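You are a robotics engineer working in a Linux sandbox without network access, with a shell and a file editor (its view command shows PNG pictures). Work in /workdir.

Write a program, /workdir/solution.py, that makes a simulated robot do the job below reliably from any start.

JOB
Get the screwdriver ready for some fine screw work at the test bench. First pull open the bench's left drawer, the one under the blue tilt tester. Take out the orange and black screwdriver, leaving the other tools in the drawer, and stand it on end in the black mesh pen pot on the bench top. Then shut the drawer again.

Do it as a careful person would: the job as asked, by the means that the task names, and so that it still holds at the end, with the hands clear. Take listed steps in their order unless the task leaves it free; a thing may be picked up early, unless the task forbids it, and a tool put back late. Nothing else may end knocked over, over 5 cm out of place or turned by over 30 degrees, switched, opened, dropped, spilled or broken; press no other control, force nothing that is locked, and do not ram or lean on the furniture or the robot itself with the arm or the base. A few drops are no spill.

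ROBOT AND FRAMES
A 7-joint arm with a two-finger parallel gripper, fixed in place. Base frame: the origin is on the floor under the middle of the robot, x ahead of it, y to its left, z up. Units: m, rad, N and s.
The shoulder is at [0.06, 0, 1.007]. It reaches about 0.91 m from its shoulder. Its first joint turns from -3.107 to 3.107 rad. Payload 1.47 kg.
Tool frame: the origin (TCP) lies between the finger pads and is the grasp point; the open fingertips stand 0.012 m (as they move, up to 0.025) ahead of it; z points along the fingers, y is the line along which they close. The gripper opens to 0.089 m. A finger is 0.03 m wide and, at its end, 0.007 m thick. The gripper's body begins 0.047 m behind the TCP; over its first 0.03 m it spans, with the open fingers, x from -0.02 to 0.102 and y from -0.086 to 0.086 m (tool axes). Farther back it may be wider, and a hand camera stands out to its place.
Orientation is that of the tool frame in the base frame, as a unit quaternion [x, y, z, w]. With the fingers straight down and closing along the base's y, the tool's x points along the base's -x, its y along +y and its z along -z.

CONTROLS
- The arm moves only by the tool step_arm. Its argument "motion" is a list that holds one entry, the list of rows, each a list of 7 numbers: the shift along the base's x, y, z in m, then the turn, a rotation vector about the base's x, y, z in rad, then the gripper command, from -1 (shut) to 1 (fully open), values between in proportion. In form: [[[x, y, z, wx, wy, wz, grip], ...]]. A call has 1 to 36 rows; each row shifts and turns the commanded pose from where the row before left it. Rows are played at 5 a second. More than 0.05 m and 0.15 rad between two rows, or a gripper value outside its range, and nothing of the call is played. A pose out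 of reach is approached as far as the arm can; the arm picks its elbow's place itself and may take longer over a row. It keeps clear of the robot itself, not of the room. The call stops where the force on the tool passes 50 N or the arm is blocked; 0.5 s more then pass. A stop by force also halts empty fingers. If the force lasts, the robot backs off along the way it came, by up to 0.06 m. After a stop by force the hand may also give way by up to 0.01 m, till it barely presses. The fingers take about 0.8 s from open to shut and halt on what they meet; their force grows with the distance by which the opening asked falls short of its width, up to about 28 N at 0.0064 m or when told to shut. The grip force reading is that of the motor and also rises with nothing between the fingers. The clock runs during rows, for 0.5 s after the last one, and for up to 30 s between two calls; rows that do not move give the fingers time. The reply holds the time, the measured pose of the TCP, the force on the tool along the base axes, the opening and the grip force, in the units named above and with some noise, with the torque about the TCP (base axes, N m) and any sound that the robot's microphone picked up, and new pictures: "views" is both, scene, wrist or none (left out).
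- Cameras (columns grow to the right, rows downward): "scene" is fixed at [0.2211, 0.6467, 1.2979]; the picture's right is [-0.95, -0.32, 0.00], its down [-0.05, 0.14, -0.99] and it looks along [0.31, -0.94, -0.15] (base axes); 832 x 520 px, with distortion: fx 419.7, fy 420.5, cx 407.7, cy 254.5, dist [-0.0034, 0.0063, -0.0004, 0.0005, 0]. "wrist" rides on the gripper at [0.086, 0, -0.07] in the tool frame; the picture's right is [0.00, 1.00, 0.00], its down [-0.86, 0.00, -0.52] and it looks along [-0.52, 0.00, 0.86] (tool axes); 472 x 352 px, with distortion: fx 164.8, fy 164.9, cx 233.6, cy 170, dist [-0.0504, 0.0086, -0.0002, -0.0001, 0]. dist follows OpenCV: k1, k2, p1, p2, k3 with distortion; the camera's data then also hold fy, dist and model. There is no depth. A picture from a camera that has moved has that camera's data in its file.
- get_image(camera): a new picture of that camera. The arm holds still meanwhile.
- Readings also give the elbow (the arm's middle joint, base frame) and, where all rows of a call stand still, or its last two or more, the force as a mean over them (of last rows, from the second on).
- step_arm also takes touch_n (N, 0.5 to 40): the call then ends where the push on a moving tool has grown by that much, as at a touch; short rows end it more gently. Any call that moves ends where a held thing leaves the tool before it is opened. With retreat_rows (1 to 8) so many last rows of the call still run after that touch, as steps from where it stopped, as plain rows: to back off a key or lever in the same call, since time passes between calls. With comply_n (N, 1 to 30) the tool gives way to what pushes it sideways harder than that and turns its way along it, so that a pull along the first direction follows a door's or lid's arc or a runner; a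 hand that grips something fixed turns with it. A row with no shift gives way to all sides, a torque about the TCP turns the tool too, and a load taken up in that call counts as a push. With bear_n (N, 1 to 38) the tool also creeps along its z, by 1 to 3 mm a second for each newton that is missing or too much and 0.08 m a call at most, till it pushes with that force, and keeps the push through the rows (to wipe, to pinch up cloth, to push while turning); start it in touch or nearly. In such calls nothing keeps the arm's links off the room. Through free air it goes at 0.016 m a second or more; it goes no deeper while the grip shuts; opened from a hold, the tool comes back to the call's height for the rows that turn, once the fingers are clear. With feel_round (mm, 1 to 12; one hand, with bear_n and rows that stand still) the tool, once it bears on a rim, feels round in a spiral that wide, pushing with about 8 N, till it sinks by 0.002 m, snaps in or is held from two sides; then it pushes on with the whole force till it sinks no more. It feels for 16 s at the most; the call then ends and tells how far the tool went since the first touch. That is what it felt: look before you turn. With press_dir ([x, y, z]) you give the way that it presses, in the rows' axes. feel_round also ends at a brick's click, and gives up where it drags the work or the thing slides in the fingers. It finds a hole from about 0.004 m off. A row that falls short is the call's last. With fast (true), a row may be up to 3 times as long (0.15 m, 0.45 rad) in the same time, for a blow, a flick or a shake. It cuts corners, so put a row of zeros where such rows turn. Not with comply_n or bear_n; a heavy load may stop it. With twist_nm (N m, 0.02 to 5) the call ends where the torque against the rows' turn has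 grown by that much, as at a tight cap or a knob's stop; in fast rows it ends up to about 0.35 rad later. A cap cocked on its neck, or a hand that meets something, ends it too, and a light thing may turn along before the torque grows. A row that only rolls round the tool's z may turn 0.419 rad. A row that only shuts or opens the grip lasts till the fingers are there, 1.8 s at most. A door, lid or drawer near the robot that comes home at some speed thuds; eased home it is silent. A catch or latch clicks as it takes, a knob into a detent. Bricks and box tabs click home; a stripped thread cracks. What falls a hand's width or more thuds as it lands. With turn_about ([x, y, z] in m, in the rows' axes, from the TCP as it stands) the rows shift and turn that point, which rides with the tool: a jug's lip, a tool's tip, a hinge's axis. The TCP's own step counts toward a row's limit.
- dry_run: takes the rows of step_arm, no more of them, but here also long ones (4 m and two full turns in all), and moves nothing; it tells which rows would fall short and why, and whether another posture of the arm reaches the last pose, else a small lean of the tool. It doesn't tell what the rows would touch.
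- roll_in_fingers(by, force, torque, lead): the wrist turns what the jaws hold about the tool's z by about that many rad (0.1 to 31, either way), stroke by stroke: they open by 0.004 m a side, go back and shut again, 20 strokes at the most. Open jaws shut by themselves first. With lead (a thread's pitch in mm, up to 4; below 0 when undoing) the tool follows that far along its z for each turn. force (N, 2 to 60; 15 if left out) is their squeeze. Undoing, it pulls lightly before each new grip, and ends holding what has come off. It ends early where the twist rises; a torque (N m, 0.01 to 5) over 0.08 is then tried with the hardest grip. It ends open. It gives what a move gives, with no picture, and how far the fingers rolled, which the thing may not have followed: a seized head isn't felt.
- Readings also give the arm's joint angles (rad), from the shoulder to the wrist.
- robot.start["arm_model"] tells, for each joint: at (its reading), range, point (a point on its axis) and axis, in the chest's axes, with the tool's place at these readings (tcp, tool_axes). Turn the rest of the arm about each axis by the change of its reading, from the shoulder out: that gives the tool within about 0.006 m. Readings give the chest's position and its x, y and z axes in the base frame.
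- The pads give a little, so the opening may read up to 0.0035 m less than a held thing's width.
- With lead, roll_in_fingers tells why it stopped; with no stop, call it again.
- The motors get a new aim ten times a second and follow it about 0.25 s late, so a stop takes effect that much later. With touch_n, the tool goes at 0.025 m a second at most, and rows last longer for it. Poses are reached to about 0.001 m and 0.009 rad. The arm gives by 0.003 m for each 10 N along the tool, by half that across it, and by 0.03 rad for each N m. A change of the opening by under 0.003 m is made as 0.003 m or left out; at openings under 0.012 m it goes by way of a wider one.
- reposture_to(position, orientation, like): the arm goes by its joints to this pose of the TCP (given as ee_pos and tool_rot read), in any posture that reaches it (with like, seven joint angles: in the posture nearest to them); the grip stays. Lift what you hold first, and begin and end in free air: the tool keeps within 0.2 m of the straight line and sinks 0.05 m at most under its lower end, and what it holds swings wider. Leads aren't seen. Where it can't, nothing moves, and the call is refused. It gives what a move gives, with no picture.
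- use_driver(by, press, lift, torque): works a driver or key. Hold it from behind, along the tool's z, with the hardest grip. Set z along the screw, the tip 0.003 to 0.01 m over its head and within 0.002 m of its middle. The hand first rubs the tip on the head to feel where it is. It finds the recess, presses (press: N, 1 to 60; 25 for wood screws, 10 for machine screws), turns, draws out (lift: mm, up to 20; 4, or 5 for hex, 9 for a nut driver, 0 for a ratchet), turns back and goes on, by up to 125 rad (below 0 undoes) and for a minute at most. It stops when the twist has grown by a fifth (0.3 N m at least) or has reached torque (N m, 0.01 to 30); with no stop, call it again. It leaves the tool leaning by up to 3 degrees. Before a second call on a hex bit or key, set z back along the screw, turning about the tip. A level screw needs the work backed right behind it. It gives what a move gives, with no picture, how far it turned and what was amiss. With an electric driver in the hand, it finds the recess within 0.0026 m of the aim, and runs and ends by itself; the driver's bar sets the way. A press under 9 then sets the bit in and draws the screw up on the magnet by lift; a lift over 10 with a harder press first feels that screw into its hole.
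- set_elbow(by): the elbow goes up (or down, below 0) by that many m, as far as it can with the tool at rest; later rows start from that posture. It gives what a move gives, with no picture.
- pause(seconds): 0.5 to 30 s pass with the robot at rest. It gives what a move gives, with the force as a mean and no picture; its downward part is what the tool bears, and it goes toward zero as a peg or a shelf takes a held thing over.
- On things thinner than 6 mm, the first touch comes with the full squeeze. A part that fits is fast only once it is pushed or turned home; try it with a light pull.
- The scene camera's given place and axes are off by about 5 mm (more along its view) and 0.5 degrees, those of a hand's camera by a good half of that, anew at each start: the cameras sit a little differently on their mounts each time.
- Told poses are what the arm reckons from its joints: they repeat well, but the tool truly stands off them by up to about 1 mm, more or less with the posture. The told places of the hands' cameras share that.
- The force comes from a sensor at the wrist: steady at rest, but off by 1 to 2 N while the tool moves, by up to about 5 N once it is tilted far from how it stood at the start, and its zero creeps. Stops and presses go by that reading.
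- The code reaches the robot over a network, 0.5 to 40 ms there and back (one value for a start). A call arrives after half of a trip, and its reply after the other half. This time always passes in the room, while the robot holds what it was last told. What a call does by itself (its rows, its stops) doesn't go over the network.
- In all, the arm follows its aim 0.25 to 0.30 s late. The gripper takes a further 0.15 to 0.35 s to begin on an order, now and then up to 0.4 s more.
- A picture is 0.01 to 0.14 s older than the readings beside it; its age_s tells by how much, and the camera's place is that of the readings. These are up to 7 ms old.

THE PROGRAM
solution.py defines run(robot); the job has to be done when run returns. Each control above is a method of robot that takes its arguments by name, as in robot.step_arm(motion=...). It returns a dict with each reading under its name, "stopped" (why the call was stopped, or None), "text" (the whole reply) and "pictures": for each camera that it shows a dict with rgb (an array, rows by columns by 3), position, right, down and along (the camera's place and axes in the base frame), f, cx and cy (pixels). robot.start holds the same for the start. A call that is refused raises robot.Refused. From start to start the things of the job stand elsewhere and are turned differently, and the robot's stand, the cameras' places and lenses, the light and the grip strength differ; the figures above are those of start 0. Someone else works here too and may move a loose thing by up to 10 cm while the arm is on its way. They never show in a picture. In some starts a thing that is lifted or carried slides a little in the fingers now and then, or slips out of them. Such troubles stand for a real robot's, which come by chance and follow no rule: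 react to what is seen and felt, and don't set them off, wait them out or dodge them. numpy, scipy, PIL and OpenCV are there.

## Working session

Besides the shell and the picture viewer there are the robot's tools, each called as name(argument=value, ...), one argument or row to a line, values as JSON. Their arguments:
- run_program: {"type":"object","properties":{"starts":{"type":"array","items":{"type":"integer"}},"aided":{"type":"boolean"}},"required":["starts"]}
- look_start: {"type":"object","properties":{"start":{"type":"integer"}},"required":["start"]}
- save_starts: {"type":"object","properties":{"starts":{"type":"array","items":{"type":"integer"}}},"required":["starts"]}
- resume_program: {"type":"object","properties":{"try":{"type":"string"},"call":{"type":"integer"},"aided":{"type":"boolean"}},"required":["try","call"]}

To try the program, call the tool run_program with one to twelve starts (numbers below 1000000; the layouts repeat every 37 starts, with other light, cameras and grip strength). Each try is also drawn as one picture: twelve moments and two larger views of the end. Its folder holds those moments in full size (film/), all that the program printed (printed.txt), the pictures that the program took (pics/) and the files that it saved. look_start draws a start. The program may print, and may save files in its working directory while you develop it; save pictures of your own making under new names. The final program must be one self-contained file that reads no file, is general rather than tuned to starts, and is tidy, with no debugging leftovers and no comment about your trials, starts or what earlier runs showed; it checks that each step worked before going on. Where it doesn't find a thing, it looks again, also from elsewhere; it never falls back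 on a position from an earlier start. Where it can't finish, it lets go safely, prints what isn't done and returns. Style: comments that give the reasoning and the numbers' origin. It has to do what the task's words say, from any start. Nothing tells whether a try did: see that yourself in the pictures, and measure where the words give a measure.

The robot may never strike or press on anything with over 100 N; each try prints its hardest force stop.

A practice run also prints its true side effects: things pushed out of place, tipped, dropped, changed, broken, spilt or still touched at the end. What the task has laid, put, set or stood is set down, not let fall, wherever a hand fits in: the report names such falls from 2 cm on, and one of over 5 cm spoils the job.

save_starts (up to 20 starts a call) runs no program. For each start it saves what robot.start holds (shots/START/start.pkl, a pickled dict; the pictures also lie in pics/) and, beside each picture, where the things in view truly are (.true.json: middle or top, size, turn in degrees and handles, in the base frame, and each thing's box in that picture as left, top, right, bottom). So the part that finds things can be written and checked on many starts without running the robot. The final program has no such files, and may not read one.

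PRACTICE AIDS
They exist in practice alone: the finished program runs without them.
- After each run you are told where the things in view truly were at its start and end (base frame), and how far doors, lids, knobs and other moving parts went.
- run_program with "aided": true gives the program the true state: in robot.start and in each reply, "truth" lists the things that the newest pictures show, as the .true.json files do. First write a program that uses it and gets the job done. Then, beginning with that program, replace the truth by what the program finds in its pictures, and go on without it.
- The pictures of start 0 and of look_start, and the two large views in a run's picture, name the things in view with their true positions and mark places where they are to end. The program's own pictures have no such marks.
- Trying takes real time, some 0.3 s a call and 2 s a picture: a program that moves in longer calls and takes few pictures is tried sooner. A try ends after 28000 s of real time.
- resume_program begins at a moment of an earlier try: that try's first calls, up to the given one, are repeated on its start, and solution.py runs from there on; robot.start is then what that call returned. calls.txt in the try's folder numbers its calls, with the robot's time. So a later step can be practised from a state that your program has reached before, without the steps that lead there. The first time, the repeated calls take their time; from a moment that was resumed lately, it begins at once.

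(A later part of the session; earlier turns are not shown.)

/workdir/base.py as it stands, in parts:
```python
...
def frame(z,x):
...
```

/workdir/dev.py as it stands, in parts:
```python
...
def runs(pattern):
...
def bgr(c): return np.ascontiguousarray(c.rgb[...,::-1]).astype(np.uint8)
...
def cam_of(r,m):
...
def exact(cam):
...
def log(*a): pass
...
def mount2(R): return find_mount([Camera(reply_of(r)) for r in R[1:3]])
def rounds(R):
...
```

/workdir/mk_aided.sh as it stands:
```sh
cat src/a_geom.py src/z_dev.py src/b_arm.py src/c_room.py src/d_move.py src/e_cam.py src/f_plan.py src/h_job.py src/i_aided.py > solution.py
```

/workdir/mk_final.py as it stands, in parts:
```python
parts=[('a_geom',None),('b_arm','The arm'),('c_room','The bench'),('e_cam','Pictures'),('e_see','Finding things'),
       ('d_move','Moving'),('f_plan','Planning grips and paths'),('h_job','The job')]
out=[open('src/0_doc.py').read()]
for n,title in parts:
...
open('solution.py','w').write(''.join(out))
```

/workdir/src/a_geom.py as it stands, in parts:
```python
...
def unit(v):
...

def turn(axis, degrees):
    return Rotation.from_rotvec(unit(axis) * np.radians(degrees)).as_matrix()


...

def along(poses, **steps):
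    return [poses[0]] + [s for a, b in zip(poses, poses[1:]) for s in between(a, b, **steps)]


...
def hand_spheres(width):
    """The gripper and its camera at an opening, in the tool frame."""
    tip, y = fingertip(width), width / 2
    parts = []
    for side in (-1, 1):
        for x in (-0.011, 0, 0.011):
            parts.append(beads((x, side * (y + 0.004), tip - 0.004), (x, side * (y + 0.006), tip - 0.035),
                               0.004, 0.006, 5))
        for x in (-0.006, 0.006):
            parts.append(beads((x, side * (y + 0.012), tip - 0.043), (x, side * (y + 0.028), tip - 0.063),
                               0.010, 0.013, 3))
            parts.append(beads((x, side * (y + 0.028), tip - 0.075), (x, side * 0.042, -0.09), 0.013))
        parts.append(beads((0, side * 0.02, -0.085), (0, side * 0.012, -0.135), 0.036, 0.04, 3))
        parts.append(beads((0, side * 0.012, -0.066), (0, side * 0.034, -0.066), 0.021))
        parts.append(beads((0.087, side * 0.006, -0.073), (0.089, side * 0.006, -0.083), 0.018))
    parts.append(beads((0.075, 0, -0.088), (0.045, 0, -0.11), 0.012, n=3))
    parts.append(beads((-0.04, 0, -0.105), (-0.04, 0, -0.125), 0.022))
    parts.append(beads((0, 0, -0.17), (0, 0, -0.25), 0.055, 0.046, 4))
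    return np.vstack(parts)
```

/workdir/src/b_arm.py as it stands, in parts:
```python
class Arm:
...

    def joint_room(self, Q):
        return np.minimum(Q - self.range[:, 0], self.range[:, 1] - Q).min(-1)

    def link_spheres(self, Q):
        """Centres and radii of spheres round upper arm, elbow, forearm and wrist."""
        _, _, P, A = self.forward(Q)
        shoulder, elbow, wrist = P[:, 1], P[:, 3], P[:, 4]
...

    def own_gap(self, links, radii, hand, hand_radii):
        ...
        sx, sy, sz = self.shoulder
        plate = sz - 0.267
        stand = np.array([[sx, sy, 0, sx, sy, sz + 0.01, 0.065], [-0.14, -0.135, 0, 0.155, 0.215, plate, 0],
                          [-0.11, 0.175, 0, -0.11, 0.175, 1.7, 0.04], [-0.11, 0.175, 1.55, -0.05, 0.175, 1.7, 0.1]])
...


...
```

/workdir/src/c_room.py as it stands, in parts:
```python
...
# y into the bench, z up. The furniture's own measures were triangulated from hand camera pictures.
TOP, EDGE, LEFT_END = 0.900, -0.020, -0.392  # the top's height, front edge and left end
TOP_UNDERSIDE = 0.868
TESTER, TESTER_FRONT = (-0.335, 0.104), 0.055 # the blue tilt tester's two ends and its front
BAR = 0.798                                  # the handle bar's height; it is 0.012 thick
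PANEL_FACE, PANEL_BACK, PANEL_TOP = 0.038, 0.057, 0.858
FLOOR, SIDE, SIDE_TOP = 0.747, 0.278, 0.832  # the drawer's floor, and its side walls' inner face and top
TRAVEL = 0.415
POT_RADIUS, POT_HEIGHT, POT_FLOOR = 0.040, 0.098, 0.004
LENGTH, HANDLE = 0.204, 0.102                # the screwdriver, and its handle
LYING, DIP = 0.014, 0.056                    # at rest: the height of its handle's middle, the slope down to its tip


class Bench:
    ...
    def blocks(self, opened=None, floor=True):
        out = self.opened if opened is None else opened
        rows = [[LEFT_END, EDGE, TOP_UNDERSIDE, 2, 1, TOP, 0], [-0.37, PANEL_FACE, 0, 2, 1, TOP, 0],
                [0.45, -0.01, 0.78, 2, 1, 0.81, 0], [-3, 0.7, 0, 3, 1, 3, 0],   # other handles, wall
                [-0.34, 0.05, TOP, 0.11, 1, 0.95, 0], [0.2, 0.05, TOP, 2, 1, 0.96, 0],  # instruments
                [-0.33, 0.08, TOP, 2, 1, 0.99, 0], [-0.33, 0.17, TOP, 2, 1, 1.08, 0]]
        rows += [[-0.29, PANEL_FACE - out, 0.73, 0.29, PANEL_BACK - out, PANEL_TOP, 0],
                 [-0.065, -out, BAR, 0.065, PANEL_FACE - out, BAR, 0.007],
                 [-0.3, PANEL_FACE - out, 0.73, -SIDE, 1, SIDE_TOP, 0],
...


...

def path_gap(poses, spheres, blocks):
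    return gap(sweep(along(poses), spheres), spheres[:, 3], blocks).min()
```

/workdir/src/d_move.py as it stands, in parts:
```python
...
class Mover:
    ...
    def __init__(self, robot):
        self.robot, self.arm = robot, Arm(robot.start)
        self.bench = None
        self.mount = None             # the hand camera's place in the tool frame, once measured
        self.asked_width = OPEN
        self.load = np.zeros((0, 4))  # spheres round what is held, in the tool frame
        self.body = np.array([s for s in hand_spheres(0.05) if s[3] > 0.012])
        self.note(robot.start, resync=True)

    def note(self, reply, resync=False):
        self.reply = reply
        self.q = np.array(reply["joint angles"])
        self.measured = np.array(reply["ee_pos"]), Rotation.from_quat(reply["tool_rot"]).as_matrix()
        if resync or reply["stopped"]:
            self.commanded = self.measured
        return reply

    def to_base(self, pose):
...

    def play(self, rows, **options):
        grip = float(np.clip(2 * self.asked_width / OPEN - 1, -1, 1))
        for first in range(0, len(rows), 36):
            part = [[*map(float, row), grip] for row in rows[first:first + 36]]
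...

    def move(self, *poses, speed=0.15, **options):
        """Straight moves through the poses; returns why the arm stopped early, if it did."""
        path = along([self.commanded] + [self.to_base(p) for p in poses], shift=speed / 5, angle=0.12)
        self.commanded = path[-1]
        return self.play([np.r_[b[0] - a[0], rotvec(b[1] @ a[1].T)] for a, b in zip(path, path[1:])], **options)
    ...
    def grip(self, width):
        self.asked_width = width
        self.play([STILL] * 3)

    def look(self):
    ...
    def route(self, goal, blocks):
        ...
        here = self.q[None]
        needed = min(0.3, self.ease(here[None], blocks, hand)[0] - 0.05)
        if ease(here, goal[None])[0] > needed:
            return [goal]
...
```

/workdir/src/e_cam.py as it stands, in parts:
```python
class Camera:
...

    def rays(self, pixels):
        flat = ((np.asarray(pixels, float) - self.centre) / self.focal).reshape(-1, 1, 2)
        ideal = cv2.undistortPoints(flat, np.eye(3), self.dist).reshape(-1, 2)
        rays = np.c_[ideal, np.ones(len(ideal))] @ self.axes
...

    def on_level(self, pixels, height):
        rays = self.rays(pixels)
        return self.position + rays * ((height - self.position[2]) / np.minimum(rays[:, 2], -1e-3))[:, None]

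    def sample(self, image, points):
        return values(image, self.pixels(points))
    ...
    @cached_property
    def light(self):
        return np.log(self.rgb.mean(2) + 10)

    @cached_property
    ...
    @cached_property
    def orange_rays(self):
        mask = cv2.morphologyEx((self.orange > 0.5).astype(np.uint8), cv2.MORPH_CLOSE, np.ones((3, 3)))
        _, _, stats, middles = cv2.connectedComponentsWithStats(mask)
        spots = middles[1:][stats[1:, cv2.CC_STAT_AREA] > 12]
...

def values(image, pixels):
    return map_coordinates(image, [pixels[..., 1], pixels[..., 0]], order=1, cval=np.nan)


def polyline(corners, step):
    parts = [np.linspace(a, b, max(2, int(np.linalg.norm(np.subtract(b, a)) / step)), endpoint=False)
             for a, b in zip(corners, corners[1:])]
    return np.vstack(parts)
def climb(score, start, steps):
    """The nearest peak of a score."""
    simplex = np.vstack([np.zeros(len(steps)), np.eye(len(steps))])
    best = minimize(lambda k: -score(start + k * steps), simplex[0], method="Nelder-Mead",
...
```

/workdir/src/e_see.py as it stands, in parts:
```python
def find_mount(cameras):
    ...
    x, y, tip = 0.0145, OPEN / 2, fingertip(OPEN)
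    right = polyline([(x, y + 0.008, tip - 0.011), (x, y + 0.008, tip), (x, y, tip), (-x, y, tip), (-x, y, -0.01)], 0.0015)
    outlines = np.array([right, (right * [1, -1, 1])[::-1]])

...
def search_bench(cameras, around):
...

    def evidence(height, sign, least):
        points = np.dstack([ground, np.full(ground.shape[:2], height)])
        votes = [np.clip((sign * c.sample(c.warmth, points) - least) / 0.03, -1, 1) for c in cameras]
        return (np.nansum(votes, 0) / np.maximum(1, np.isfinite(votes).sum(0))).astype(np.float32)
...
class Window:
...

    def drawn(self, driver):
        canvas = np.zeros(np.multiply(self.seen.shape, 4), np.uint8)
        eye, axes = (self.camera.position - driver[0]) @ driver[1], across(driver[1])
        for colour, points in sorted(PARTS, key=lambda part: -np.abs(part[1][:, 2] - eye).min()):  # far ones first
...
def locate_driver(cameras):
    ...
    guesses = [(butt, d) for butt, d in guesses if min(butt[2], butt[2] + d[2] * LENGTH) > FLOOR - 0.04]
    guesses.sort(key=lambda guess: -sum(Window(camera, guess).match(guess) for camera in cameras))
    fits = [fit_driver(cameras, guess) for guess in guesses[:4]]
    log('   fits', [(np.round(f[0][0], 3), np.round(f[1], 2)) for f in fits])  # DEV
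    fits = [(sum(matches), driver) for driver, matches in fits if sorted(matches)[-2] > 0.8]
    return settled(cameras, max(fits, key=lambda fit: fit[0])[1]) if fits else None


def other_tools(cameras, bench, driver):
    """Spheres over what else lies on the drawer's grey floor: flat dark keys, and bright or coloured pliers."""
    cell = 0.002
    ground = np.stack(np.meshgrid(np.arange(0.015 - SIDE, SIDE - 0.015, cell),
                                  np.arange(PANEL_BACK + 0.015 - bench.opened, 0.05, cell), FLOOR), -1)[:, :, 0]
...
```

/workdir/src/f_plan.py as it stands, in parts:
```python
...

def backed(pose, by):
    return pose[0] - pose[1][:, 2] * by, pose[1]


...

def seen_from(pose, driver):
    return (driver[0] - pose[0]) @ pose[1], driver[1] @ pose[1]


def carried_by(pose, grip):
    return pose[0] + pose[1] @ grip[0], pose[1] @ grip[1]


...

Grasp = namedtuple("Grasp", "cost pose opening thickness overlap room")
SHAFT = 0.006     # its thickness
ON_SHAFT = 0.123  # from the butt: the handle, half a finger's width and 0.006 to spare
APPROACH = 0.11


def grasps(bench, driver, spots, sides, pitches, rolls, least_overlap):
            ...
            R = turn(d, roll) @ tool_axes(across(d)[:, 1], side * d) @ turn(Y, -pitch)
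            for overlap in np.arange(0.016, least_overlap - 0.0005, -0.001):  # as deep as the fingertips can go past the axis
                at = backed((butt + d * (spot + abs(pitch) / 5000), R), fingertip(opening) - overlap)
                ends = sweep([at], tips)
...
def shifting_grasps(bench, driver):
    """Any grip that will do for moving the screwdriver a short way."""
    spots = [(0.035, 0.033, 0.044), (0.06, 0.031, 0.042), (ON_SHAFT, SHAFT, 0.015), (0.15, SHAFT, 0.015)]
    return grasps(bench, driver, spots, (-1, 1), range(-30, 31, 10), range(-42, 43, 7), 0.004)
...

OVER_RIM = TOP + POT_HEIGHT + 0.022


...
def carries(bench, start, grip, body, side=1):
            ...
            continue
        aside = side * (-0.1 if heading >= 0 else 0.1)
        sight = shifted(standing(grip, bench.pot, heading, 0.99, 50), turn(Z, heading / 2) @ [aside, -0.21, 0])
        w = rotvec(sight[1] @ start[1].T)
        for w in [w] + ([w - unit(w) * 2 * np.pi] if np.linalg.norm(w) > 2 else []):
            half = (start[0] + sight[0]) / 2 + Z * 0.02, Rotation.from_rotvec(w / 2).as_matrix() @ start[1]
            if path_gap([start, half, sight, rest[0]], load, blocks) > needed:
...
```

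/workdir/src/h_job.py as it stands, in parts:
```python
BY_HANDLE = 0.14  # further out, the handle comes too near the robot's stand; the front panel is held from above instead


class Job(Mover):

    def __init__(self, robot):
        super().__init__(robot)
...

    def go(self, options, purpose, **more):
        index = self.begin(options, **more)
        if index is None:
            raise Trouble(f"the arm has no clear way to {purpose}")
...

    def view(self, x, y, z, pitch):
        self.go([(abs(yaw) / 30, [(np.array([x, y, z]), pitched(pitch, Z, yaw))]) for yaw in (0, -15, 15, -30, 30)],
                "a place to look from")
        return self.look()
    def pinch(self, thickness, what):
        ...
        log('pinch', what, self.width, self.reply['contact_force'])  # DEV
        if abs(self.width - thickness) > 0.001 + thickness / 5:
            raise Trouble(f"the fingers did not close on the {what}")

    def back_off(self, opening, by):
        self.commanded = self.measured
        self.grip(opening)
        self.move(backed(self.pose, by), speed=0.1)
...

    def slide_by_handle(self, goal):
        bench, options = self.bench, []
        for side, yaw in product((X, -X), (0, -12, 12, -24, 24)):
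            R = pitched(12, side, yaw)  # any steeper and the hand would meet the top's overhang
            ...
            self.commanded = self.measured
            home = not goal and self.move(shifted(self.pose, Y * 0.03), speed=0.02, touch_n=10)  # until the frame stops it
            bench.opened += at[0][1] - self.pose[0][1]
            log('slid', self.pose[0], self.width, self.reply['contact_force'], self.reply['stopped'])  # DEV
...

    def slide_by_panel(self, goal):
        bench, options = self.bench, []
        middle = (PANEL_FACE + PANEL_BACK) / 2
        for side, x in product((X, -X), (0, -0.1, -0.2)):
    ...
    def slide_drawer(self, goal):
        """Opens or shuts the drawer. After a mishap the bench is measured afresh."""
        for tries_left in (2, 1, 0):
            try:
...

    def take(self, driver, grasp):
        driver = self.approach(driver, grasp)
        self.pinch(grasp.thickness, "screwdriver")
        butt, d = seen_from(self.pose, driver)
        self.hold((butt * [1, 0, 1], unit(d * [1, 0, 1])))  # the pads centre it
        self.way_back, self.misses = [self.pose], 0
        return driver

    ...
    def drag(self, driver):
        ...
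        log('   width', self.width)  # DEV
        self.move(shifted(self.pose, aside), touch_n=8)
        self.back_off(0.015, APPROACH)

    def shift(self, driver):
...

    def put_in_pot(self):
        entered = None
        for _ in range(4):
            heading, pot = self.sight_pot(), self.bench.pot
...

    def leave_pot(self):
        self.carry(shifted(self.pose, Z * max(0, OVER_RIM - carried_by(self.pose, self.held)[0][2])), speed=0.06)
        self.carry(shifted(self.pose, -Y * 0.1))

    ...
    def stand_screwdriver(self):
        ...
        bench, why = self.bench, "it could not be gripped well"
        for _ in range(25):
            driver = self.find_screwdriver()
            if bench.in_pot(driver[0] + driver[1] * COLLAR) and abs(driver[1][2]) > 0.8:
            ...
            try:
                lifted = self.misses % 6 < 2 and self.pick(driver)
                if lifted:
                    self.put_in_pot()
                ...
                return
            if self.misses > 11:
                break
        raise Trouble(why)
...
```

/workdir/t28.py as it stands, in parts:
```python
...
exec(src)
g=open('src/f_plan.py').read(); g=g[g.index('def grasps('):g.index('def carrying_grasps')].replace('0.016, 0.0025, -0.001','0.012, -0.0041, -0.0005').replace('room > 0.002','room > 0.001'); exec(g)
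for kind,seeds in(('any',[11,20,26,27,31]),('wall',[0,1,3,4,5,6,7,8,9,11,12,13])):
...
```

```bash
cd /workdir && for d in runs/021*; do echo "$d $(grep -h '^!!!\|^shift\|^pick\|^drag\|touched' $d/log.txt | cut -c1-28 | sed 's/ (.*//; s/!!! the screwdriver //' | tr '\n' ';' | cut -c1-200)"; done; grep -v '^begin\|fits' runs/021_start49/log.txt | sed -n '14,50p' | cut -c1-170
```

```text
runs/021_start38 shift;pick;
runs/021_start39 pick;
runs/021_start40 pick;slipped ;shift;pick;slipped ;pick;
runs/021_start41 shift;pick;
runs/021_start42 pick;
runs/021_start43 shift;touched short by 0.008232322;!!! the fingers met somethin;shift;pick;
runs/021_start44 shift;pick;
runs/021_start45 pick;
runs/021_start46 shift;pick;
runs/021_start47 pick;
runs/021_start48 pick;
runs/021_start49 shift;is not w;shift;is not w;shift;is not w;shift;is not w;drag;drag;drag;drag;drag;drag;touched short by 0.000933730;drag;drag;drag;drag;drag;drag;drag;drag;drag;drag;drag;drag;drag;drag;touched sho
panel [-0.    -0.366  0.857] [-0.7, -3.3, 2.7] None
pinch drawer's front 0.018 [-0.2, -5.7, 0.4]
SNAP 5 find_screwdriver t 82.0 drv [-0.231 -0.063  0.762] [ 0.443 -0.897  0.   ] inhand pot [0.155 0.021]
SNAP 6 find_screwdriver t 84.1 drv [-0.231 -0.063  0.762] [ 0.443 -0.897  0.   ] inhand pot [0.155 0.021]
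SNAP 7 find_screwdriver t 88.1 drv [-0.231 -0.063  0.762] [ 0.443 -0.897  0.   ] inhand pot [0.155 0.021]
driver [-0.186 -0.149  0.764] [-0.451  0.891 -0.056] 300
shift (array([-0.037,  0.   ,  0.001]), array([0.94 , 0.   , 0.342])) (0.044, 0.033, np.float64(0.008999999999999994), np.float64(0.021034232084661306)) [-0.131  0.258 -0
SNAP 8 approach t 102.9 drv [-0.231 -0.063  0.762] [ 0.443 -0.897  0.   ] inhand pot [0.155 0.021]
   close [-0.188 -0.149  0.764] [-0.436  0.898 -0.056] 0.7686718258269589
SNAP 9 approach t 106.9 drv [-0.231 -0.063  0.762] [ 0.443 -0.897  0.   ] inhand pot [0.155 0.021]
   close [-0.189 -0.15   0.764] [-0.425  0.904 -0.056] 0.745654679621065
!!! the screwdriver is not where it was
SNAP 10 find_screwdriver t 114.2 drv [-0.231 -0.063  0.762] [ 0.443 -0.897  0.   ] inhand pot [0.155 0.021]
SNAP 11 find_screwdriver t 116.3 drv [-0.231 -0.063  0.762] [ 0.443 -0.897  0.   ] inhand pot [0.155 0.021]
SNAP 12 find_screwdriver t 120.4 drv [-0.231 -0.063  0.762] [ 0.443 -0.897  0.   ] inhand pot [0.155 0.021]
driver [-0.186 -0.149  0.764] [-0.451  0.891 -0.056] 308
shift (array([-0.037, -0.   ,  0.001]), array([0.94 , 0.   , 0.342])) (0.044, 0.033, np.float64(0.008999999999999994), np.float64(0.021189407130871127)) [-0.13   0.258 -0
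SNAP 13 approach t 134.6 drv [-0.231 -0.063  0.762] [ 0.443 -0.897  0.   ] inhand pot [0.155 0.021]
   close [-0.188 -0.149  0.764] [-0.437  0.897 -0.056] 0.7670357901562305
SNAP 14 approach t 138.6 drv [-0.231 -0.063  0.762] [ 0.443 -0.897  0.   ] inhand pot [0.155 0.021]
   close [-0.189 -0.149  0.764] [-0.432  0.9   -0.056] 0.7445135107491369
!!! the screwdriver is not where it was
SNAP 15 find_screwdriver t 145.9 drv [-0.231 -0.063  0.762] [ 0.443 -0.897  0.   ] inhand pot [0.155 0.021]
SNAP 16 find_screwdriver t 148.2 drv [-0.231 -0.063  0.762] [ 0.443 -0.897  0.   ] inhand pot [0.155 0.021]
SNAP 17 find_screwdriver t 152.2 drv [-0.231 -0.063  0.762] [ 0.443 -0.897  0.   ] inhand pot [0.155 0.021]
driver [-0.186 -0.149  0.764] [-0.451  0.891 -0.056] 304
shift (array([-0.037, -0.   ,  0.001]), array([ 0.94 , -0.   ,  0.342])) (0.044, 0.033, np.float64(0.008999999999999994), np.float64(0.02148110056701248)) [-0.131  0.258 
SNAP 18 approach t 165.8 drv [-0.231 -0.063  0.762] [ 0.443 -0.897  0.   ] inhand pot [0.155 0.021]
   close [-0.188 -0.15   0.764] [-0.428  0.902 -0.056] 0.7727022352205524
SNAP 19 approach t 169.8 drv [-0.231 -0.063  0.762] [ 0.443 -0.897  0.   ] inhand pot [0.155 0.021]
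   close [-0.189 -0.149  0.764] [-0.427  0.902 -0.056] 0.7442453266568055
!!! the screwdriver is not where it was
SNAP 20 find_screwdriver t 177.0 drv [-0.231 -0.063  0.762] [ 0.443 -0.897  0.   ] inhand pot [0.155 0.021]
SNAP 21 find_screwdriver t 179.0 drv [-0.231 -0.063  0.762] [ 0.443 -0.897  0.   ] inhand pot [0.155 0.021]
SNAP 22 find_screwdriver t 183.1 drv [-0.231 -0.063  0.762] [ 0.443 -0.897  0.   ] inhand pot [0.155 0.021]
driver [-0.186 -0.149  0.764] [-0.448  0.892 -0.056] 300
shift (array([-0.037, -0.   ,  0.001]), array([ 0.94 , -0.   ,  0.342])) (0.044, 0.033, np.float64(0.008999999999999994), np.float64(0.0212747957771124)) [-0.13   0.258 -
```

```bash
cd /workdir && grep 'fits' runs/021_start49/log.txt | head -3 | sed 's/array//g'; cat > t35.py <<'E'
from dev import *
for name,s,R in runs('021_start49'):
    m=mount2(R); cams=[cam_of(R[i],m) for i in (5,6,7)]
    print(np.array(orange_points(cams)))
    t=rested(exact(cams[0]),FLOOR); f,ms=fit_driver(cams,t); print(t,f,ms,[grip_outline(c,f) for c in cams])
    e=locate_driver(cams); print(e,[Window(c,e).match(e) for c in cams])
    ims=[]
    for c in cams:
        px=c.pixels(t[0]+t[1]*.08).astype(int); K=5
        im=cv2.resize(bgr(c),None,fx=K,fy=K,interpolation=cv2.INTER_CUBIC); o=cv2.resize(np.dstack([np.nan_to_num(c.orange,nan=.3)]*3)*255,None,fx=K,fy=K).astype(np.uint8)
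        for d,col in ((f,(0,255,0)),(e,(255,0,255))):
            for colour,pts in PARTS:
                cv2.polylines(o,[cv2.convexHull((c.pixels(d[0]+pts@across(d[1]).T)*K+2).astype(np.int32))],True,col,1)
        x,y=np.clip(px-45,0,None)*K
        ims.append(np.vstack([np.clip(im[y:y+90*K,x:x+90*K]*1.6,0,255).astype(np.uint8),o[y:y+90*K,x:x+90*K]]))
    cv2.imwrite('v/m.png',np.hstack(ims))
E
python t35.py
```

```text
   fits [(([-0.187, -0.149,  0.758]), ([0.84, 0.83, 0.84])), (([-0.187, -0.149,  0.759]), ([0.84, 0.84, 0.83])), (([-0.187, -0.148,  0.758]), ([0.84, 0.83, 0.84])), (([-0.187, -0.148,  0.759]), ([0.84, 0.83, 0.84]))]
   fits [(([-0.187, -0.148,  0.758]), ([0.84, 0.83, 0.84])), (([-0.188, -0.149,  0.759]), ([0.84, 0.83, 0.84])), (([-0.187, -0.149,  0.759]), ([0.84, 0.83, 0.84])), (([-0.187, -0.149,  0.759]), ([0.84, 0.83, 0.84]))]
   fits [(([-0.188, -0.149,  0.758]), ([0.84, 0.83, 0.84])), (([-0.187, -0.149,  0.758]), ([0.84, 0.83, 0.84])), (([-0.187, -0.149,  0.76 ]), ([0.84, 0.83, 0.84])), (([-0.187, -0.149,  0.758]), ([0.84, 0.83, 0.84]))]
[[-0.227 -0.066  0.766]
 [-0.192 -0.14   0.758]
 [ 0.075 -0.209  1.051]
 [-0.229 -0.064  0.763]
 [-0.193 -0.14   0.756]
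 [-0.228 -0.065  0.764]
 [-0.192 -0.14   0.757]]
(array([-0.231, -0.063,  0.764]), array([ 0.44 , -0.896, -0.056])) (array([-0.23 , -0.062,  0.761]), array([ 0.429, -0.902, -0.047])) [np.float64(0.940453598203706), np.float64(0.945704701134649), np.float64(0.9386214864905954)] [np.float32(0.43935132), np.float32(0.43373775), np.float32(0.45429254)]
(array([-0.186, -0.149,  0.764]), array([-0.451,  0.891, -0.056])) [np.float64(0.8291057766248432), np.float64(0.8347644264285093), np.float64(0.8052950563660765)]
```

View /workdir/v/m.png

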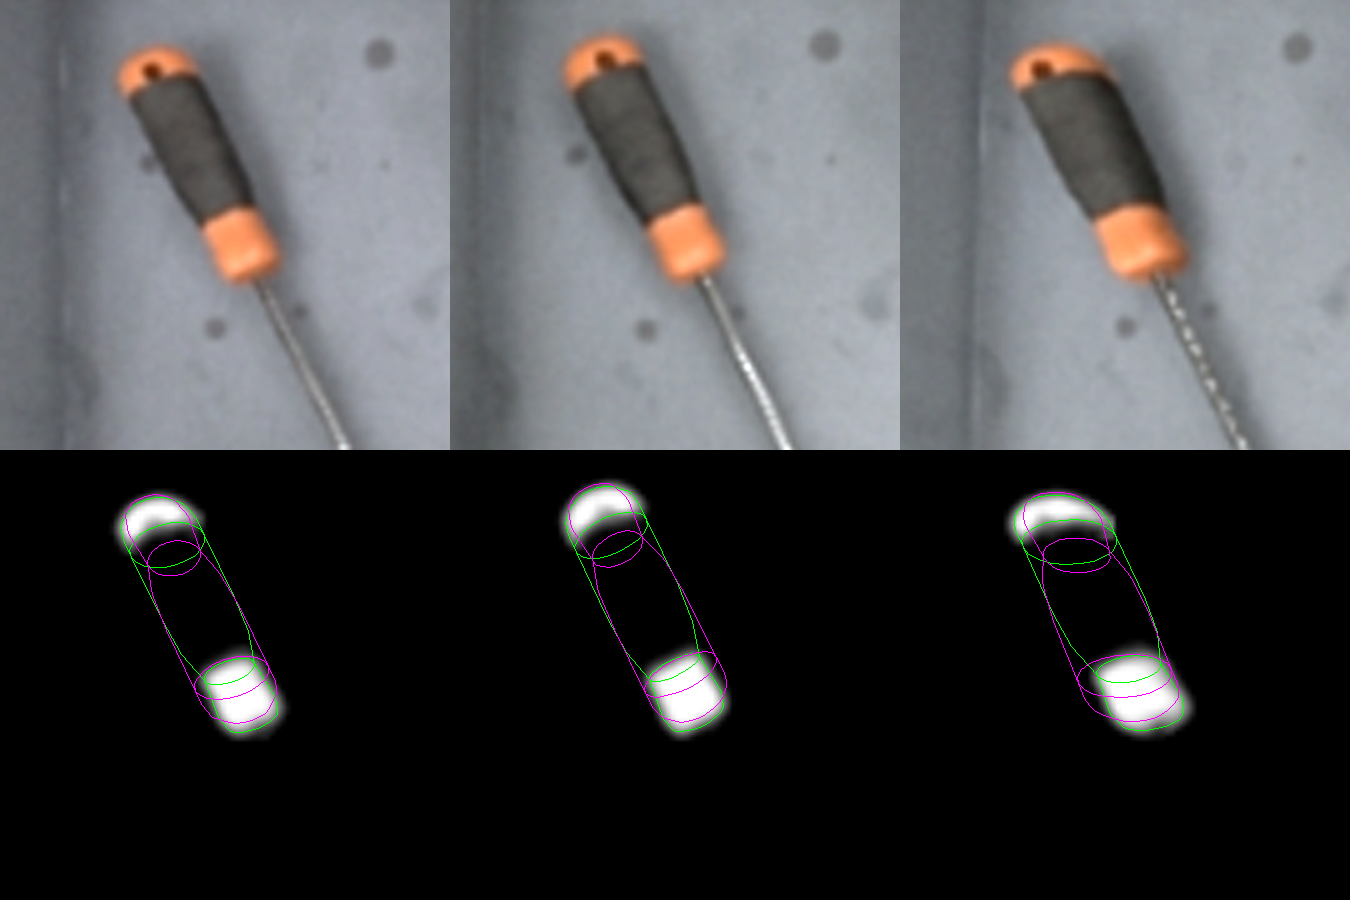

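```bash
cd /workdir && python - <<'E'
p='src/e_see.py'
s=open(p).read()
old=s[s.index("    guesses.sort(key=lambda guess"):s.index("def other_tools")]
new='''    guesses.sort(key=lambda guess: -sum(Window(camera, guess).match(guess) for camera in cameras))
    guesses = [guess for k, guess in enumerate(guesses) if all(ends_apart(guess, g) > 0.02 for g in guesses[:k])]
    fits = [fit_driver(cameras, guess) for guess in guesses[:6]]
    log('   fits', [(np.round(f[0][0], 3), np.round(f[1], 2), round(sum(grip_outline(c, f[0]) for c in cameras), 2)) for f in fits])  # DEV
    # End for end the orange still fits fairly well; the grip's taper helps to tell the two apart.
    fits = [(sum(matches) + sum(grip_outline(camera, driver) for camera in cameras), driver)
            for driver, matches in fits if sorted(matches)[-2] > 0.8]
    return settled(cameras, max(fits, key=lambda fit: fit[0])[1]) if fits else None


'''
s=s.replace(old,new)
open(p,'w').write(s)
p='src/h_job.py'
s=open(p).read()
s=s.replace('''        self.move(shifted(self.pose, aside), touch_n=8)
''','''        self.move(shifted(self.pose, aside), touch_n=8)
        self.misses = 0 if self.width > SHAFT / 3 else self.misses + 1
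''')
open(p,'w').write(s)
E
cat > t36.py <<'E'
import os; os.environ['OMP_NUM_THREADS']='1'
from dev import *
import dev
LG=[]; dev.log=lambda *a:LG.append(a)
def one(pat):
  out=[]
  for name,s,R in runs(pat):
    m=mount2(R)
    for rd in rounds(R)[:3 if s==49 else 99]:
        cams=[cam_of(R[i],m) for i in rd[:3]]; t=[true_driver(c.reply,c.bench) for c in cams]; t=[x for x in t if x]
        LG.clear(); e=locate_driver(cams); f=[l for l in LG if l[0]=='   fits'][0][1]
        if not t or e is None: out.append((name,rd[0],None,e,t[:1],f)); continue
        t=t[-1]; good=[x for x in f if np.linalg.norm(x[0]-t[0])<.02]; bad=[x for x in f if np.linalg.norm(x[0]-t[0])>=.02]
        g=max([(x[1].sum(),x[2]) for x in good],default=(0,0)); b=max([(x[1].sum(),x[2]) for x in bad],default=(0,0))
        out.append((name,rd[0],ends_apart(e,t),g,b,len(f),min(good[0][1]) if good else 0))
  return out
from multiprocessing import Pool
O=sum(Pool(2).map(one,sorted(d.split('/')[1] for d in glob.glob('runs/02[01]_*')+glob.glob('runs/01[67]_*')),1),[])
ok=[o for o in O if o[2] is not None]
print(len(O),len(ok),'worst err',sorted(round(o[2],3) for o in ok)[-5:])
for o in [o for o in O if o[2] is None]: print(o)
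for o in sorted(ok,key=lambda o:sum(o[3])-sum(o[4]))[:10]: print(o[0],o[1],np.r_[o[2],o[3],o[4],o[5],o[6]])
print('margins match',np.percentile([o[3][0]-o[4][0] for o in ok],[0,5,50]),'outline',np.percentile([o[3][1]-o[4][1] for o in ok],[0,5,50]))
E
time python t36.py
```

```text
129 129 worst err [np.float64(0.008), np.float64(0.011), np.float64(0.012), np.float64(0.012), np.float64(0.013)]
020_33 31 [0.007 2.82  1.16  2.51  1.14  2.    0.94 ]
017_34 5 [0.005 2.78  1.01  2.55  0.9   5.    0.92 ]
017_32 43 [0.006 2.81  0.54  2.56  0.45  2.    0.93 ]
020_34 5 [0.005 2.79  1.04  2.55  0.92  5.    0.92 ]
017_32 33 [0.006 2.82  0.55  2.55  0.45  2.    0.94 ]
017_32 63 [0.006 2.81  0.58  2.56  0.45  2.    0.93 ]
017_32 38 [0.007 2.81  0.57  2.55  0.45  2.    0.93 ]
017_32 68 [0.006 2.82  0.58  2.55  0.45  2.    0.94 ]
017_32 58 [0.006 2.81  0.61  2.55  0.47  2.    0.93 ]
017_32 28 [0.007 2.81  0.6   2.56  0.45  2.    0.93 ]
margins match [0.23 0.25 0.34] outline [0.02 0.12 0.25]
real	0m34.226s
user	1m4.256s
sys	0m1.228s
```

```bash
cd /workdir && grep -v '^begin\|fits' runs/021_start43/log.txt | sed -n '18,42p' | sed 's/np.float64//g; s/array//g; s/\([0-9]\.[0-9]\{4\}\)[0-9]*/\1/g; s/  */ /g' | cut -c1-200; grep -h '^down\|in pot' runs/021*/log.txt | sed 's/array//g' | cut -c1-150 | paste - - 
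```

```text
driver [ 0.044 -0.298 0.764] [-0.984 -0.169 -0.056] 261
shift (([-0.035, 0. , 0.016]), ([ 1., -0., -0.])) (0.044, 0.033, (0.0069), (0.0036)) [ 0.094 -0.229 -0.969] [-0.002 0.012 0. ]
SNAP 8 approach t 101.4 drv [ 0.045 -0.3 0.762] [-0.986 -0.166 0. ] inhand pot [0.157 0.02 ]
 close [ 0.045 -0.301 0.764] [-0.986 -0.159 -0.056] 0.9598
SNAP 9 approach t 105.4 drv [ 0.045 -0.3 0.762] [-0.986 -0.166 0. ] inhand pot [0.157 0.02 ]
 close [ 0.045 -0.301 0.764] [-0.985 -0.162 -0.056] 0.9672
touched short by 0.0082 0.0069 [-0.1, 0.0, 1.0]
!!! the fingers met something above the screwdriver
SNAP 10 find_screwdriver t 118.6 drv [ 0.045 -0.299 0.762] [-0.983 -0.183 0. ] inhand pot [0.157 0.02 ]
SNAP 11 find_screwdriver t 120.8 drv [ 0.045 -0.299 0.762] [-0.983 -0.183 0. ] inhand pot [0.157 0.02 ]
SNAP 12 find_screwdriver t 123.6 drv [ 0.045 -0.299 0.762] [-0.983 -0.183 0. ] inhand pot [0.157 0.02 ]
driver [ 0.044 -0.299 0.764] [-0.985 -0.163 -0.056] 257
shift (([-0.123, 0. , 0.021]), ([ 1., -0., 0.])) (0.015, 0.006, (0.0039), (0.0112)) [ 0.11 -0.345 -0.932] [-0.001 0.043 0. ]
SNAP 13 approach t 138.1 drv [ 0.045 -0.299 0.762] [-0.983 -0.183 0. ] inhand pot [0.157 0.02 ]
 close [ 0.044 -0.303 0.764] [-0.987 -0.152 -0.056] 0.9377
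SNAP 14 approach t 142.0 drv [ 0.045 -0.299 0.762] [-0.983 -0.183 0. ] inhand pot [0.157 0.02 ]
 close [ 0.044 -0.302 0.764] [-0.984 -0.167 -0.056] 0.9458
pinch screwdriver 0.0059 [0.0, -0.4, 0.3]
SNAP 15 find_screwdriver t 161.1 drv [ 0.042 -0.3 0.762] [-0.986 0.168 0. ] inhand pot [0.157 0.02 ]
SNAP 16 find_screwdriver t 163.4 drv [ 0.042 -0.3 0.762] [-0.986 0.168 0. ] inhand pot [0.157 0.02 ]
SNAP 17 find_screwdriver t 166.0 drv [ 0.042 -0.3 0.762] [-0.986 0.168 0. ] inhand pot [0.157 0.02 ]
driver [ 0.04 -0.3 0.764] [-0.981 0.185 -0.056] 250
pick (([0.123, 0. , 0.017]), ([-1., 0., 0.])) (0.02, 0.006, (0.0079), (0.0250)) [ 0.055 -0.01 -0.998]
SNAP 18 approach t 181.4 drv [ 0.042 -0.3 0.762] [-0.986 0.168 0. ] inhand pot [0.157 0.02 ]
 close [ 0.042 -0.302 0.764] [-0.981 0.185 -0.056] 0.9656
down [0.153 0.015 0.904] [0.8, -1.1, -1.5]	in pot? [([-0.004, -0.004,  0.994]), ([-0.005, -0.008,  0.908])]
down [0.155 0.017 0.905] [0.6, 2.6, 1.3]	in pot? [([-0.002, -0.098,  1.112]), ([0.065, 0.038, 0.976]), ([-0.002, -0.009,  0.995]), ([ 0.   , -0.004,  0.897])]
in pot? [([-0.   , -0.098,  1.112]), ([ 0.067, -0.07 ,  0.803])]	down [0.159 0.023 0.904] [0.0, -1.1, 1.8]
in pot? [([ 0.001, -0.099,  1.113]), ([-0.005, -0.014,  1.005]), ([-0.002, -0.005,  0.896])]	down [0.159 0.019 0.904] [-1.3, 0.6, -1.1]
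in pot? [([-0.004, -0.012,  1.005]), ([-0.005, -0.007,  0.904])]	down [0.155 0.026 0.905] [-0.1, 0.1, 0.2]
in pot? [([-0.002, -0.094,  1.111]), ([-0.001, -0.006,  1.002]), ([0.001, 0.001, 0.899])]	down [0.157 0.016 0.905] [-2.0, 2.9, -3.0]
in pot? [([-0.005, -0.015,  1.006]), ([-0.   , -0.002,  0.897])]	down [0.154 0.019 0.904] [0.8, -0.5, 0.2]
in pot? [([-0.005, -0.098,  1.117]), ([-0.005, -0.011,  1.006]), ([-0.002, -0.003,  0.901])]	down [0.151 0.029 0.907] [0.2, -0.2, 0.9]
in pot? [([-0.005, -0.015,  1.01 ]), ([-0.001, -0.002,  0.902])]	down [0.154 0.021 0.903] [0.1, 0.3, -0.3]
in pot? [([-0.004, -0.099,  1.118]), ([-0.001, -0.01 ,  1.003]), ([ 0.001, -0.005,  0.902])]	down [0.158 0.021 0.904] [-0.2, 0.0, 0.5]
in pot? [([ 0.   , -0.095,  1.114]), ([ 0.001, -0.003,  1.001]), ([0.001, 0.   , 0.904])]	down [0.153 0.019 0.905] [-0.3, 0.2, 0.6]
in pot? [([-0.002, -0.008,  1.004]), ([-0.   , -0.002,  0.902])]	
```

```bash
cd /workdir && python - <<'E'
def edit(p,*pairs):
    s=open(p).read()
    for a,b in pairs:
        assert s.count(a)==1,(p,a,s.count(a))
        s=s.replace(a,b)
    open(p,'w').write(s)

edit('src/a_geom.py',
('''def turn(axis, degrees):
''','''def turn(axis, degrees):
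'''),
('''def along(poses, **steps):
''','''def along(poses, **steps):
    """Even steps of straight moves through all the poses."""
'''),
('''    """The gripper and its camera at an opening, in the tool frame."""
''','''    """The gripper at an opening, in the tool frame: its stated measures, filled in from its outline in pictures."""
'''),
('''        for x in (-0.011, 0, 0.011):
''','''        for x in (-0.011, 0, 0.011):  # the finger, 0.03 wide
'''),
('''        for x in (-0.006, 0.006):
''','''        for x in (-0.006, 0.006):  # its links, which bow outwards
'''),
('''0.036, 0.04, 3))
''','''0.036, 0.04, 3))  # the housing
'''),
('''-0.083), 0.018))
''','''-0.083), 0.018))  # the camera
'''),
('''0.012, n=3))
''','''0.012, n=3))  # its bracket
'''),
('''0.055, 0.046, 4))
''','''0.055, 0.046, 4))  # the force sensor and the flange
'''))

edit('src/b_arm.py',
('''        """Centres and radii of spheres round upper arm, elbow, forearm and wrist."""
''','''        """Centres and radii of spheres round upper arm, elbow, forearm and wrist, as the scene camera shows them."""
'''),
('''    def joint_room(self, Q):
''','''    def joint_room(self, Q):
        """How far the joint nearest to an end of its range is from it."""
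'''),
('''        plate = sz - 0.267
''','''        plate = sz - 0.267  # the height of the arm's first link
'''))

edit('src/c_room.py',
('''TOP, EDGE, LEFT_END = 0.900, -0.020, -0.392  # the top's height, front edge and left end
TOP_UNDERSIDE = 0.868
TESTER, TESTER_FRONT = (-0.335, 0.104), 0.055 # the blue tilt tester's two ends and its front
BAR = 0.798                                  # the handle bar's height; it is 0.012 thick
PANEL_FACE, PANEL_BACK, PANEL_TOP = 0.038, 0.057, 0.858
FLOOR, SIDE, SIDE_TOP = 0.747, 0.278, 0.832  # the drawer's floor, and its side walls' inner face and top
TRAVEL = 0.415
POT_RADIUS, POT_HEIGHT, POT_FLOOR = 0.040, 0.098, 0.004
LENGTH, HANDLE = 0.204, 0.102                # the screwdriver, and its handle
LYING, DIP = 0.014, 0.056                    # at rest: the height of its handle's middle, the slope down to its tip
''','''TOP, TOP_UNDERSIDE = 0.900, 0.868                        # the wooden top's two heights
EDGE, LEFT_END = -0.020, -0.392                          # its front edge and left end
TESTER, TESTER_FRONT = (-0.335, 0.104), 0.055            # the blue tilt tester's two ends and its front
BAR = 0.798                                              # the handle bar's height; it is 0.012 thick
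PANEL_FACE, PANEL_BACK, PANEL_TOP = 0.038, 0.057, 0.858  # the shut drawer's front panel
FLOOR, SIDE, SIDE_TOP = 0.747, 0.278, 0.832              # the drawer's floor; its side walls' inner face and top
TRAVEL = 0.415                                           # the runners' full length
POT_RADIUS, POT_HEIGHT, POT_FLOOR = 0.040, 0.098, 0.004
LENGTH, HANDLE = 0.204, 0.102                            # the screwdriver's length, and its handle's
LYING, DIP = 0.014, 0.056                                # lying: its handle's axis height, the slope down to its tip
'''),
('''        out = self.opened if opened is None else opened
        rows = [[LEFT_END, EDGE, TOP_UNDERSIDE, 2, 1, TOP, 0], [-0.37, PANEL_FACE, 0, 2, 1, TOP, 0],
                [0.45, -0.01, 0.78, 2, 1, 0.81, 0], [-3, 0.7, 0, 3, 1, 3, 0],   # other handles, wall
                [-0.34, 0.05, TOP, 0.11, 1, 0.95, 0], [0.2, 0.05, TOP, 2, 1, 0.96, 0],  # instruments
                [-0.33, 0.08, TOP, 2, 1, 0.99, 0], [-0.33, 0.17, TOP, 2, 1, 1.08, 0]]
        rows += [[-0.29, PANEL_FACE - out, 0.73, 0.29, PANEL_BACK - out, PANEL_TOP, 0],
''','''        """The obstacles, in the form that `gap` takes."""
        out = self.opened if opened is None else opened
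        rows = [[LEFT_END, EDGE, TOP_UNDERSIDE, 2, 1, TOP, 0], [-0.37, PANEL_FACE, 0, 2, 1, TOP, 0],  # top, frame
                [0.45, -0.01, 0.78, 2, 1, 0.81, 0], [-3, 0.7, 0, 3, 1, 3, 0],  # other handles, wall
                [-0.34, 0.05, TOP, 0.11, 1, 0.95, 0], [0.2, 0.05, TOP, 2, 1, 0.96, 0],  # instruments
                [-0.33, 0.08, TOP, 2, 1, 0.99, 0], [-0.33, 0.17, TOP, 2, 1, 1.08, 0]]
        rows += [[-0.29, PANEL_FACE - out, 0.73, 0.29, PANEL_BACK - out, PANEL_TOP, 0],  # the drawer
'''),
('''def path_gap(poses, spheres, blocks):
''','''def path_gap(poses, spheres, blocks):
    """Least gap to the blocks on straight moves through the poses."""
'''))

edit('src/e_cam.py',
('''    def rays(self, pixels):
''','''    def rays(self, pixels):
        """Unit lines of sight through the pixels."""
'''),
('''    def on_level(self, pixels, height):
        rays = self.rays(pixels)
        return self.position + rays * ((height - self.position[2]) / np.minimum(rays[:, 2], -1e-3))[:, None]

''',''),
('''    def light(self):
''','''    def light(self):
        """Brightness on a log scale, so that contrasts do not depend on the lighting."""
'''),
('''    def orange_rays(self):
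''','''    def orange_rays(self):
        """Lines of sight to the middles of orange spots."""
'''),
('''def values(image, pixels):
''','''def values(image, pixels):
    """The image's values between its pixels; NaN outside it."""
'''),
('''def polyline(corners, step):
''','''def polyline(corners, step):
    """Points about a step apart along straight lines through the corners."""
'''),
('''    """The nearest peak of a score."""
''','''    """The nearest peak of a score, and its height; `steps` gives the scale of each unknown."""
'''))

edit('src/e_see.py',
('''    right = polyline([(x, y + 0.008, tip - 0.011), (x, y + 0.008, tip), (x, y, tip), (-x, y, tip), (-x, y, -0.01)], 0.0015)
''','''    corners = [(x, y + 0.008, tip - 0.011), (x, y + 0.008, tip), (x, y, tip), (-x, y, tip), (-x, y, -0.01)]
    right = polyline(corners, 0.0015)
'''),
('''    def evidence(height, sign, least):
''','''    def evidence(height, sign, least):
        """A map of that level: 1 where it shows warmer (sign 1) or cooler than `least`, -1 where not, 0 if unseen."""
'''),
('''    def drawn(self, driver):
''','''    def drawn(self, driver):
        """The orange that this pose would show; drawn four times as fine, to get shares of pixels."""
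'''),
('''def other_tools(cameras, bench, driver):
    """Spheres over what else lies on the drawer's grey floor: flat dark keys, and bright or coloured pliers."""
''','''def other_tools(cameras, bench, driver):
    """Spheres over what else lies on the drawer's grey floor: flat dark keys, and bright or coloured pliers.
    The keys are so light that a brush of a finger would spin them."""
'''))

edit('src/d_move.py',
('''        self.bench = None
        self.mount = None             # the hand camera's place in the tool frame, once measured
''','''        self.bench = None
        self.mount = None             # the hand camera's place in the tool frame, once measured
'''),
('''        self.body = np.array([s for s in hand_spheres(0.05) if s[3] > 0.012])
''','''        self.body = np.array([s for s in hand_spheres(0.05) if s[3] > 0.012])  # the hand without its fingers
'''),
('''    def note(self, reply, resync=False):
''','''    def note(self, reply, resync=False):
        """Takes in a reply. Rows are steps from the commanded pose, which a stop sets to the measured one."""
'''),
('''            self.commanded = self.measured
        return reply
''','''            self.commanded = self.measured
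'''),
('''    def play(self, rows, **options):
''','''    def play(self, rows, **options):
        """Plays rows at the opening last asked for, 36 to a call."""
'''),
('''        path = along([self.commanded] + [self.to_base(p) for p in poses], shift=speed / 5, angle=0.12)
''','''        # Five rows play each second, and a row may turn by 0.15 rad at most.
        path = along([self.commanded] + [self.to_base(p) for p in poses], shift=speed / 5, angle=0.12)
'''),
('''        self.asked_width = width
        self.play([STILL] * 3)
''','''        self.asked_width = width
        self.play([STILL] * 3)  # with the half second after the call, time enough for the fingers
'''),
('''        needed = min(0.3, self.ease(here[None], blocks, hand)[0] - 0.05)
''','''        needed = min(0.3, self.ease(here[None], blocks, hand)[0] - 0.05)  # from a tight spot: hardly any tighter
'''))

edit('src/f_plan.py',
('''def backed(pose, by):
''','''def backed(pose, by):
    """The pose drawn back along the fingers."""
'''),
('''def seen_from(pose, driver):
''','''def seen_from(pose, driver):
    """The screwdriver in the tool frame: its grip."""
'''),
('''def carried_by(pose, grip):
''','''def carried_by(pose, grip):
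    """Where a screwdriver in that grip is, with the tool at that pose."""
'''),
('''Grasp = namedtuple("Grasp", "cost pose opening thickness overlap room")
SHAFT = 0.006     # its thickness
ON_SHAFT = 0.123  # from the butt: the handle, half a finger's width and 0.006 to spare
APPROACH = 0.11
''','''# Overlap is how far the fingertips go past the screwdriver's axis, room the hand's least gap to the drawer.
Grasp = namedtuple("Grasp", "cost pose opening thickness overlap room")
SHAFT = 0.006     # its thickness
ON_SHAFT = 0.123  # from the butt: the handle, half a finger's width and 0.006 to spare
APPROACH = 0.11   # the straight way in to a grasp; it begins about level with the drawer's walls
'''),
('''            for overlap in np.arange(0.016, least_overlap - 0.0005, -0.001):  # as deep as the fingertips can go past the axis
''','''            for overlap in np.arange(0.016, least_overlap - 0.0005, -0.001):  # as deep as floor and tools allow
'''),
('''    """Any grip that will do for moving the screwdriver a short way."""
''','''    """Any grip that will do for moving the screwdriver a short way: two on the handle, two on the shaft."""
'''),
('''OVER_RIM = TOP + POT_HEIGHT + 0.022
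''','''OVER_RIM = TOP + POT_HEIGHT + 0.022  # the butt's height on its way over the pot
'''),
('''        aside = side * (-0.1 if heading >= 0 else 0.1)
''','''        # Tilted by 50 degrees and off to one side, the hand has the pot in view beside the handle.
        aside = side * (-0.1 if heading >= 0 else 0.1)
'''),
('''        for w in [w] + ([w - unit(w) * 2 * np.pi] if np.linalg.norm(w) > 2 else []):
''','''        for w in [w] + ([w - unit(w) * 2 * np.pi] if np.linalg.norm(w) > 2 else []):  # a big turn may go either way
'''))

edit('src/h_job.py',
('''BY_HANDLE = 0.14  # further out, the handle comes too near the robot's stand; the front panel is held from above instead


class Job(Mover):

''','''BY_HANDLE = 0.14  # further out the handle comes too near the robot's stand, so the front panel is held from above


class Job(Mover):
    """The steps of the job. Each raises Trouble if it did not work. Touches end a move at 2 to 6 N where
    nothing should be in the way: just over the 1 to 2 N by which the force reading is off in motion."""

'''),
('''    def go(self, options, purpose, **more):
''','''    def go(self, options, purpose, **more):
        """Like `begin`, where there has to be a way."""
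'''),
('''    def view(self, x, y, z, pitch):
''','''    def view(self, x, y, z, pitch):
        """A picture towards the bench with the tool at that place, its fingers pitched down so many degrees."""
'''),
('''        if abs(self.width - thickness) > 0.001 + thickness / 5:
''','''        if abs(self.width - thickness) > 0.001 + thickness / 5:  # the pads give by up to 0.0035
'''),
('''    def back_off(self, opening, by):
''','''    def back_off(self, opening, by):
        """Lets go, and draws the hand straight back."""
'''),
('''    def slide_by_handle(self, goal):
''','''    def slide_by_handle(self, goal):
        """Moves the drawer by its bar, from in front. The hand gives way sideways, so the runners lead it."""
'''),
('''            home = not goal and self.move(shifted(self.pose, Y * 0.03), speed=0.02, touch_n=10)  # until the frame stops it
''','''            # To shut it, the last 0.015 m are eased until the frame stops the drawer.
            home = not goal and self.move(shifted(self.pose, Y * 0.03), speed=0.02, touch_n=10)
'''),
('''    def slide_by_panel(self, goal):
''','''    def slide_by_panel(self, goal):
        """Moves the part-open drawer with the fingers astride the top edge of its front panel."""
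'''),
('''        """Opens or shuts the drawer. After a mishap the bench is measured afresh."""
''','''        """Opens the drawer fully, so that no tool lies under the top, or shuts it (goal 0).
        After a mishap the bench is measured afresh."""
'''),
('''    def take(self, driver, grasp):
''','''    def take(self, driver, grasp):
        """Grips the screwdriver; returns where it lay."""
'''),
('''        self.way_back, self.misses = [self.pose], 0
''','''        self.way_back, self.misses = [self.pose], 0
'''),
('''    def put_in_pot(self):
''','''    def put_in_pot(self):
        """Lowers the screwdriver into the pot until its butt is felt to bear on the floor, and only then lets go."""
'''),
('''    def leave_pot(self):
''','''    def leave_pot(self):
        """Lifts the held screwdriver over the rim, and back from the bench."""
'''),
('''        for _ in range(25):
''','''        for _ in range(25):  # a slippery grip may lose it several times over
'''),
('''                lifted = self.misses % 6 < 2 and self.pick(driver)
''','''                # Lifting, shifting and dragging each get two tries in turn.
                lifted = self.misses % 6 < 2 and self.pick(driver)
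'''),
('''            if self.misses > 11:
''','''            if self.misses >= 12:
'''))
E
python mk_final.py; awk 'length>120{print FILENAME": "FNR": "length}' solution.py; python - <<'E'
import ast,re,collections
src=open('/workdir/solution.py').read(); t=ast.parse(src)
names=collections.Counter(re.findall(r'[A-Za-z_]\w*',src))
for n in ast.walk(t):
    ids=[]
    if isinstance(n,(ast.FunctionDef,ast.ClassDef)): ids=[n.name]
    elif isinstance(n,(ast.Import,ast.ImportFrom)): ids=[a.asname or a.name for a in n.names]
    elif isinstance(n,ast.Name) and isinstance(n.ctx,ast.Store): ids=[n.id]
    for i in ids:
        if names[i]<2: print('unused',i,n.lineno)
# locals that are stored and never loaded
for f in ast.walk(t):
    if isinstance(f,ast.FunctionDef):
        st={n.id for n in ast.walk(f) if isinstance(n,ast.Name) and isinstance(n.ctx,ast.Store)}|{a.arg for a in f.args.args}
        ld={n.id for n in ast.walk(f) if isinstance(n,ast.Name) and isinstance(n.ctx,ast.Load)}
        if st-ld-{'_','self'}: print(f.name,st-ld-{'_','self'})
E
python -c "import solution"; sed -n '1,32p' solution.py; grep -n -B3 -A3 '^# ---- The arm' solution.py
```

```text
"""Opens the test bench's left drawer, stands the screwdriver in the pen pot, and shuts the drawer.

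Everything is found with the hand camera: the bench by its wooden top and the blue tilt tester, the pot by its dark
base and rim, the screwdriver by the two orange ends of its handle. Only the things' own shapes are known beforehand.

The screwdriver goes into the pot handle down, as its weight is in the handle. It is held by the shaft, just past
the handle, so the fingers stay over the rim while the butt is set on the pot's floor. If it slips out on the way,
it is looked for afresh, laid where it can be gripped well if need be, and taken again.

Units are m, N and s; angles are in degrees, except the joints'. A pose is a (position, orientation matrix) pair.
"""
from collections import namedtuple
from contextlib import suppress
from functools import cached_property
from itertools import combinations, islice, permutations, product

import cv2
import numpy as np
from scipy.ndimage import map_coordinates
from scipy.optimize import minimize
from scipy.spatial.transform import Rotation

X, Y, Z = np.eye(3)
OPEN = 0.0888  # the gripper's full opening


def unit(v):
    return np.asarray(v, float) / np.linalg.norm(v)


def turn(axis, degrees):
    return Rotation.from_rotvec(unit(axis) * np.radians(degrees)).as_matrix()
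92-    return np.vstack(parts)
93-
94-
95:# ---- The arm ---------------------------------------------------------------------------------------------------------
96-
97-class Arm:
98-    """Kinematics for whole batches of postures (rows of seven joint angles)."""
```

```bash
cd /workdir && cat > src/0_doc.py <<'E'
"""Opens the test bench's left drawer, stands the screwdriver in the pen pot, and shuts the drawer.

Everything is found with the hand camera: the bench by its wooden top and the blue tilt tester, the pot by its dark
base and rim, the screwdriver by the two orange ends of its handle. Their measures are known, but not their places.

The screwdriver goes into the pot handle down, as its weight is in the handle. It is held by the shaft, just past
the handle, so the fingers stay over the rim while the butt is set on the pot's floor. If it slips out on the way,
it is looked for afresh, laid where it can be gripped well if need be, and taken again.

Units are m, N and s; angles are in degrees, but joint angles and rotation vectors in rad.
A pose is a (position, orientation matrix) pair.
"""
E
python mk_final.py && python -c "import solution" && cp solution.py old/final_v1.py
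```

```text
(no output)
```

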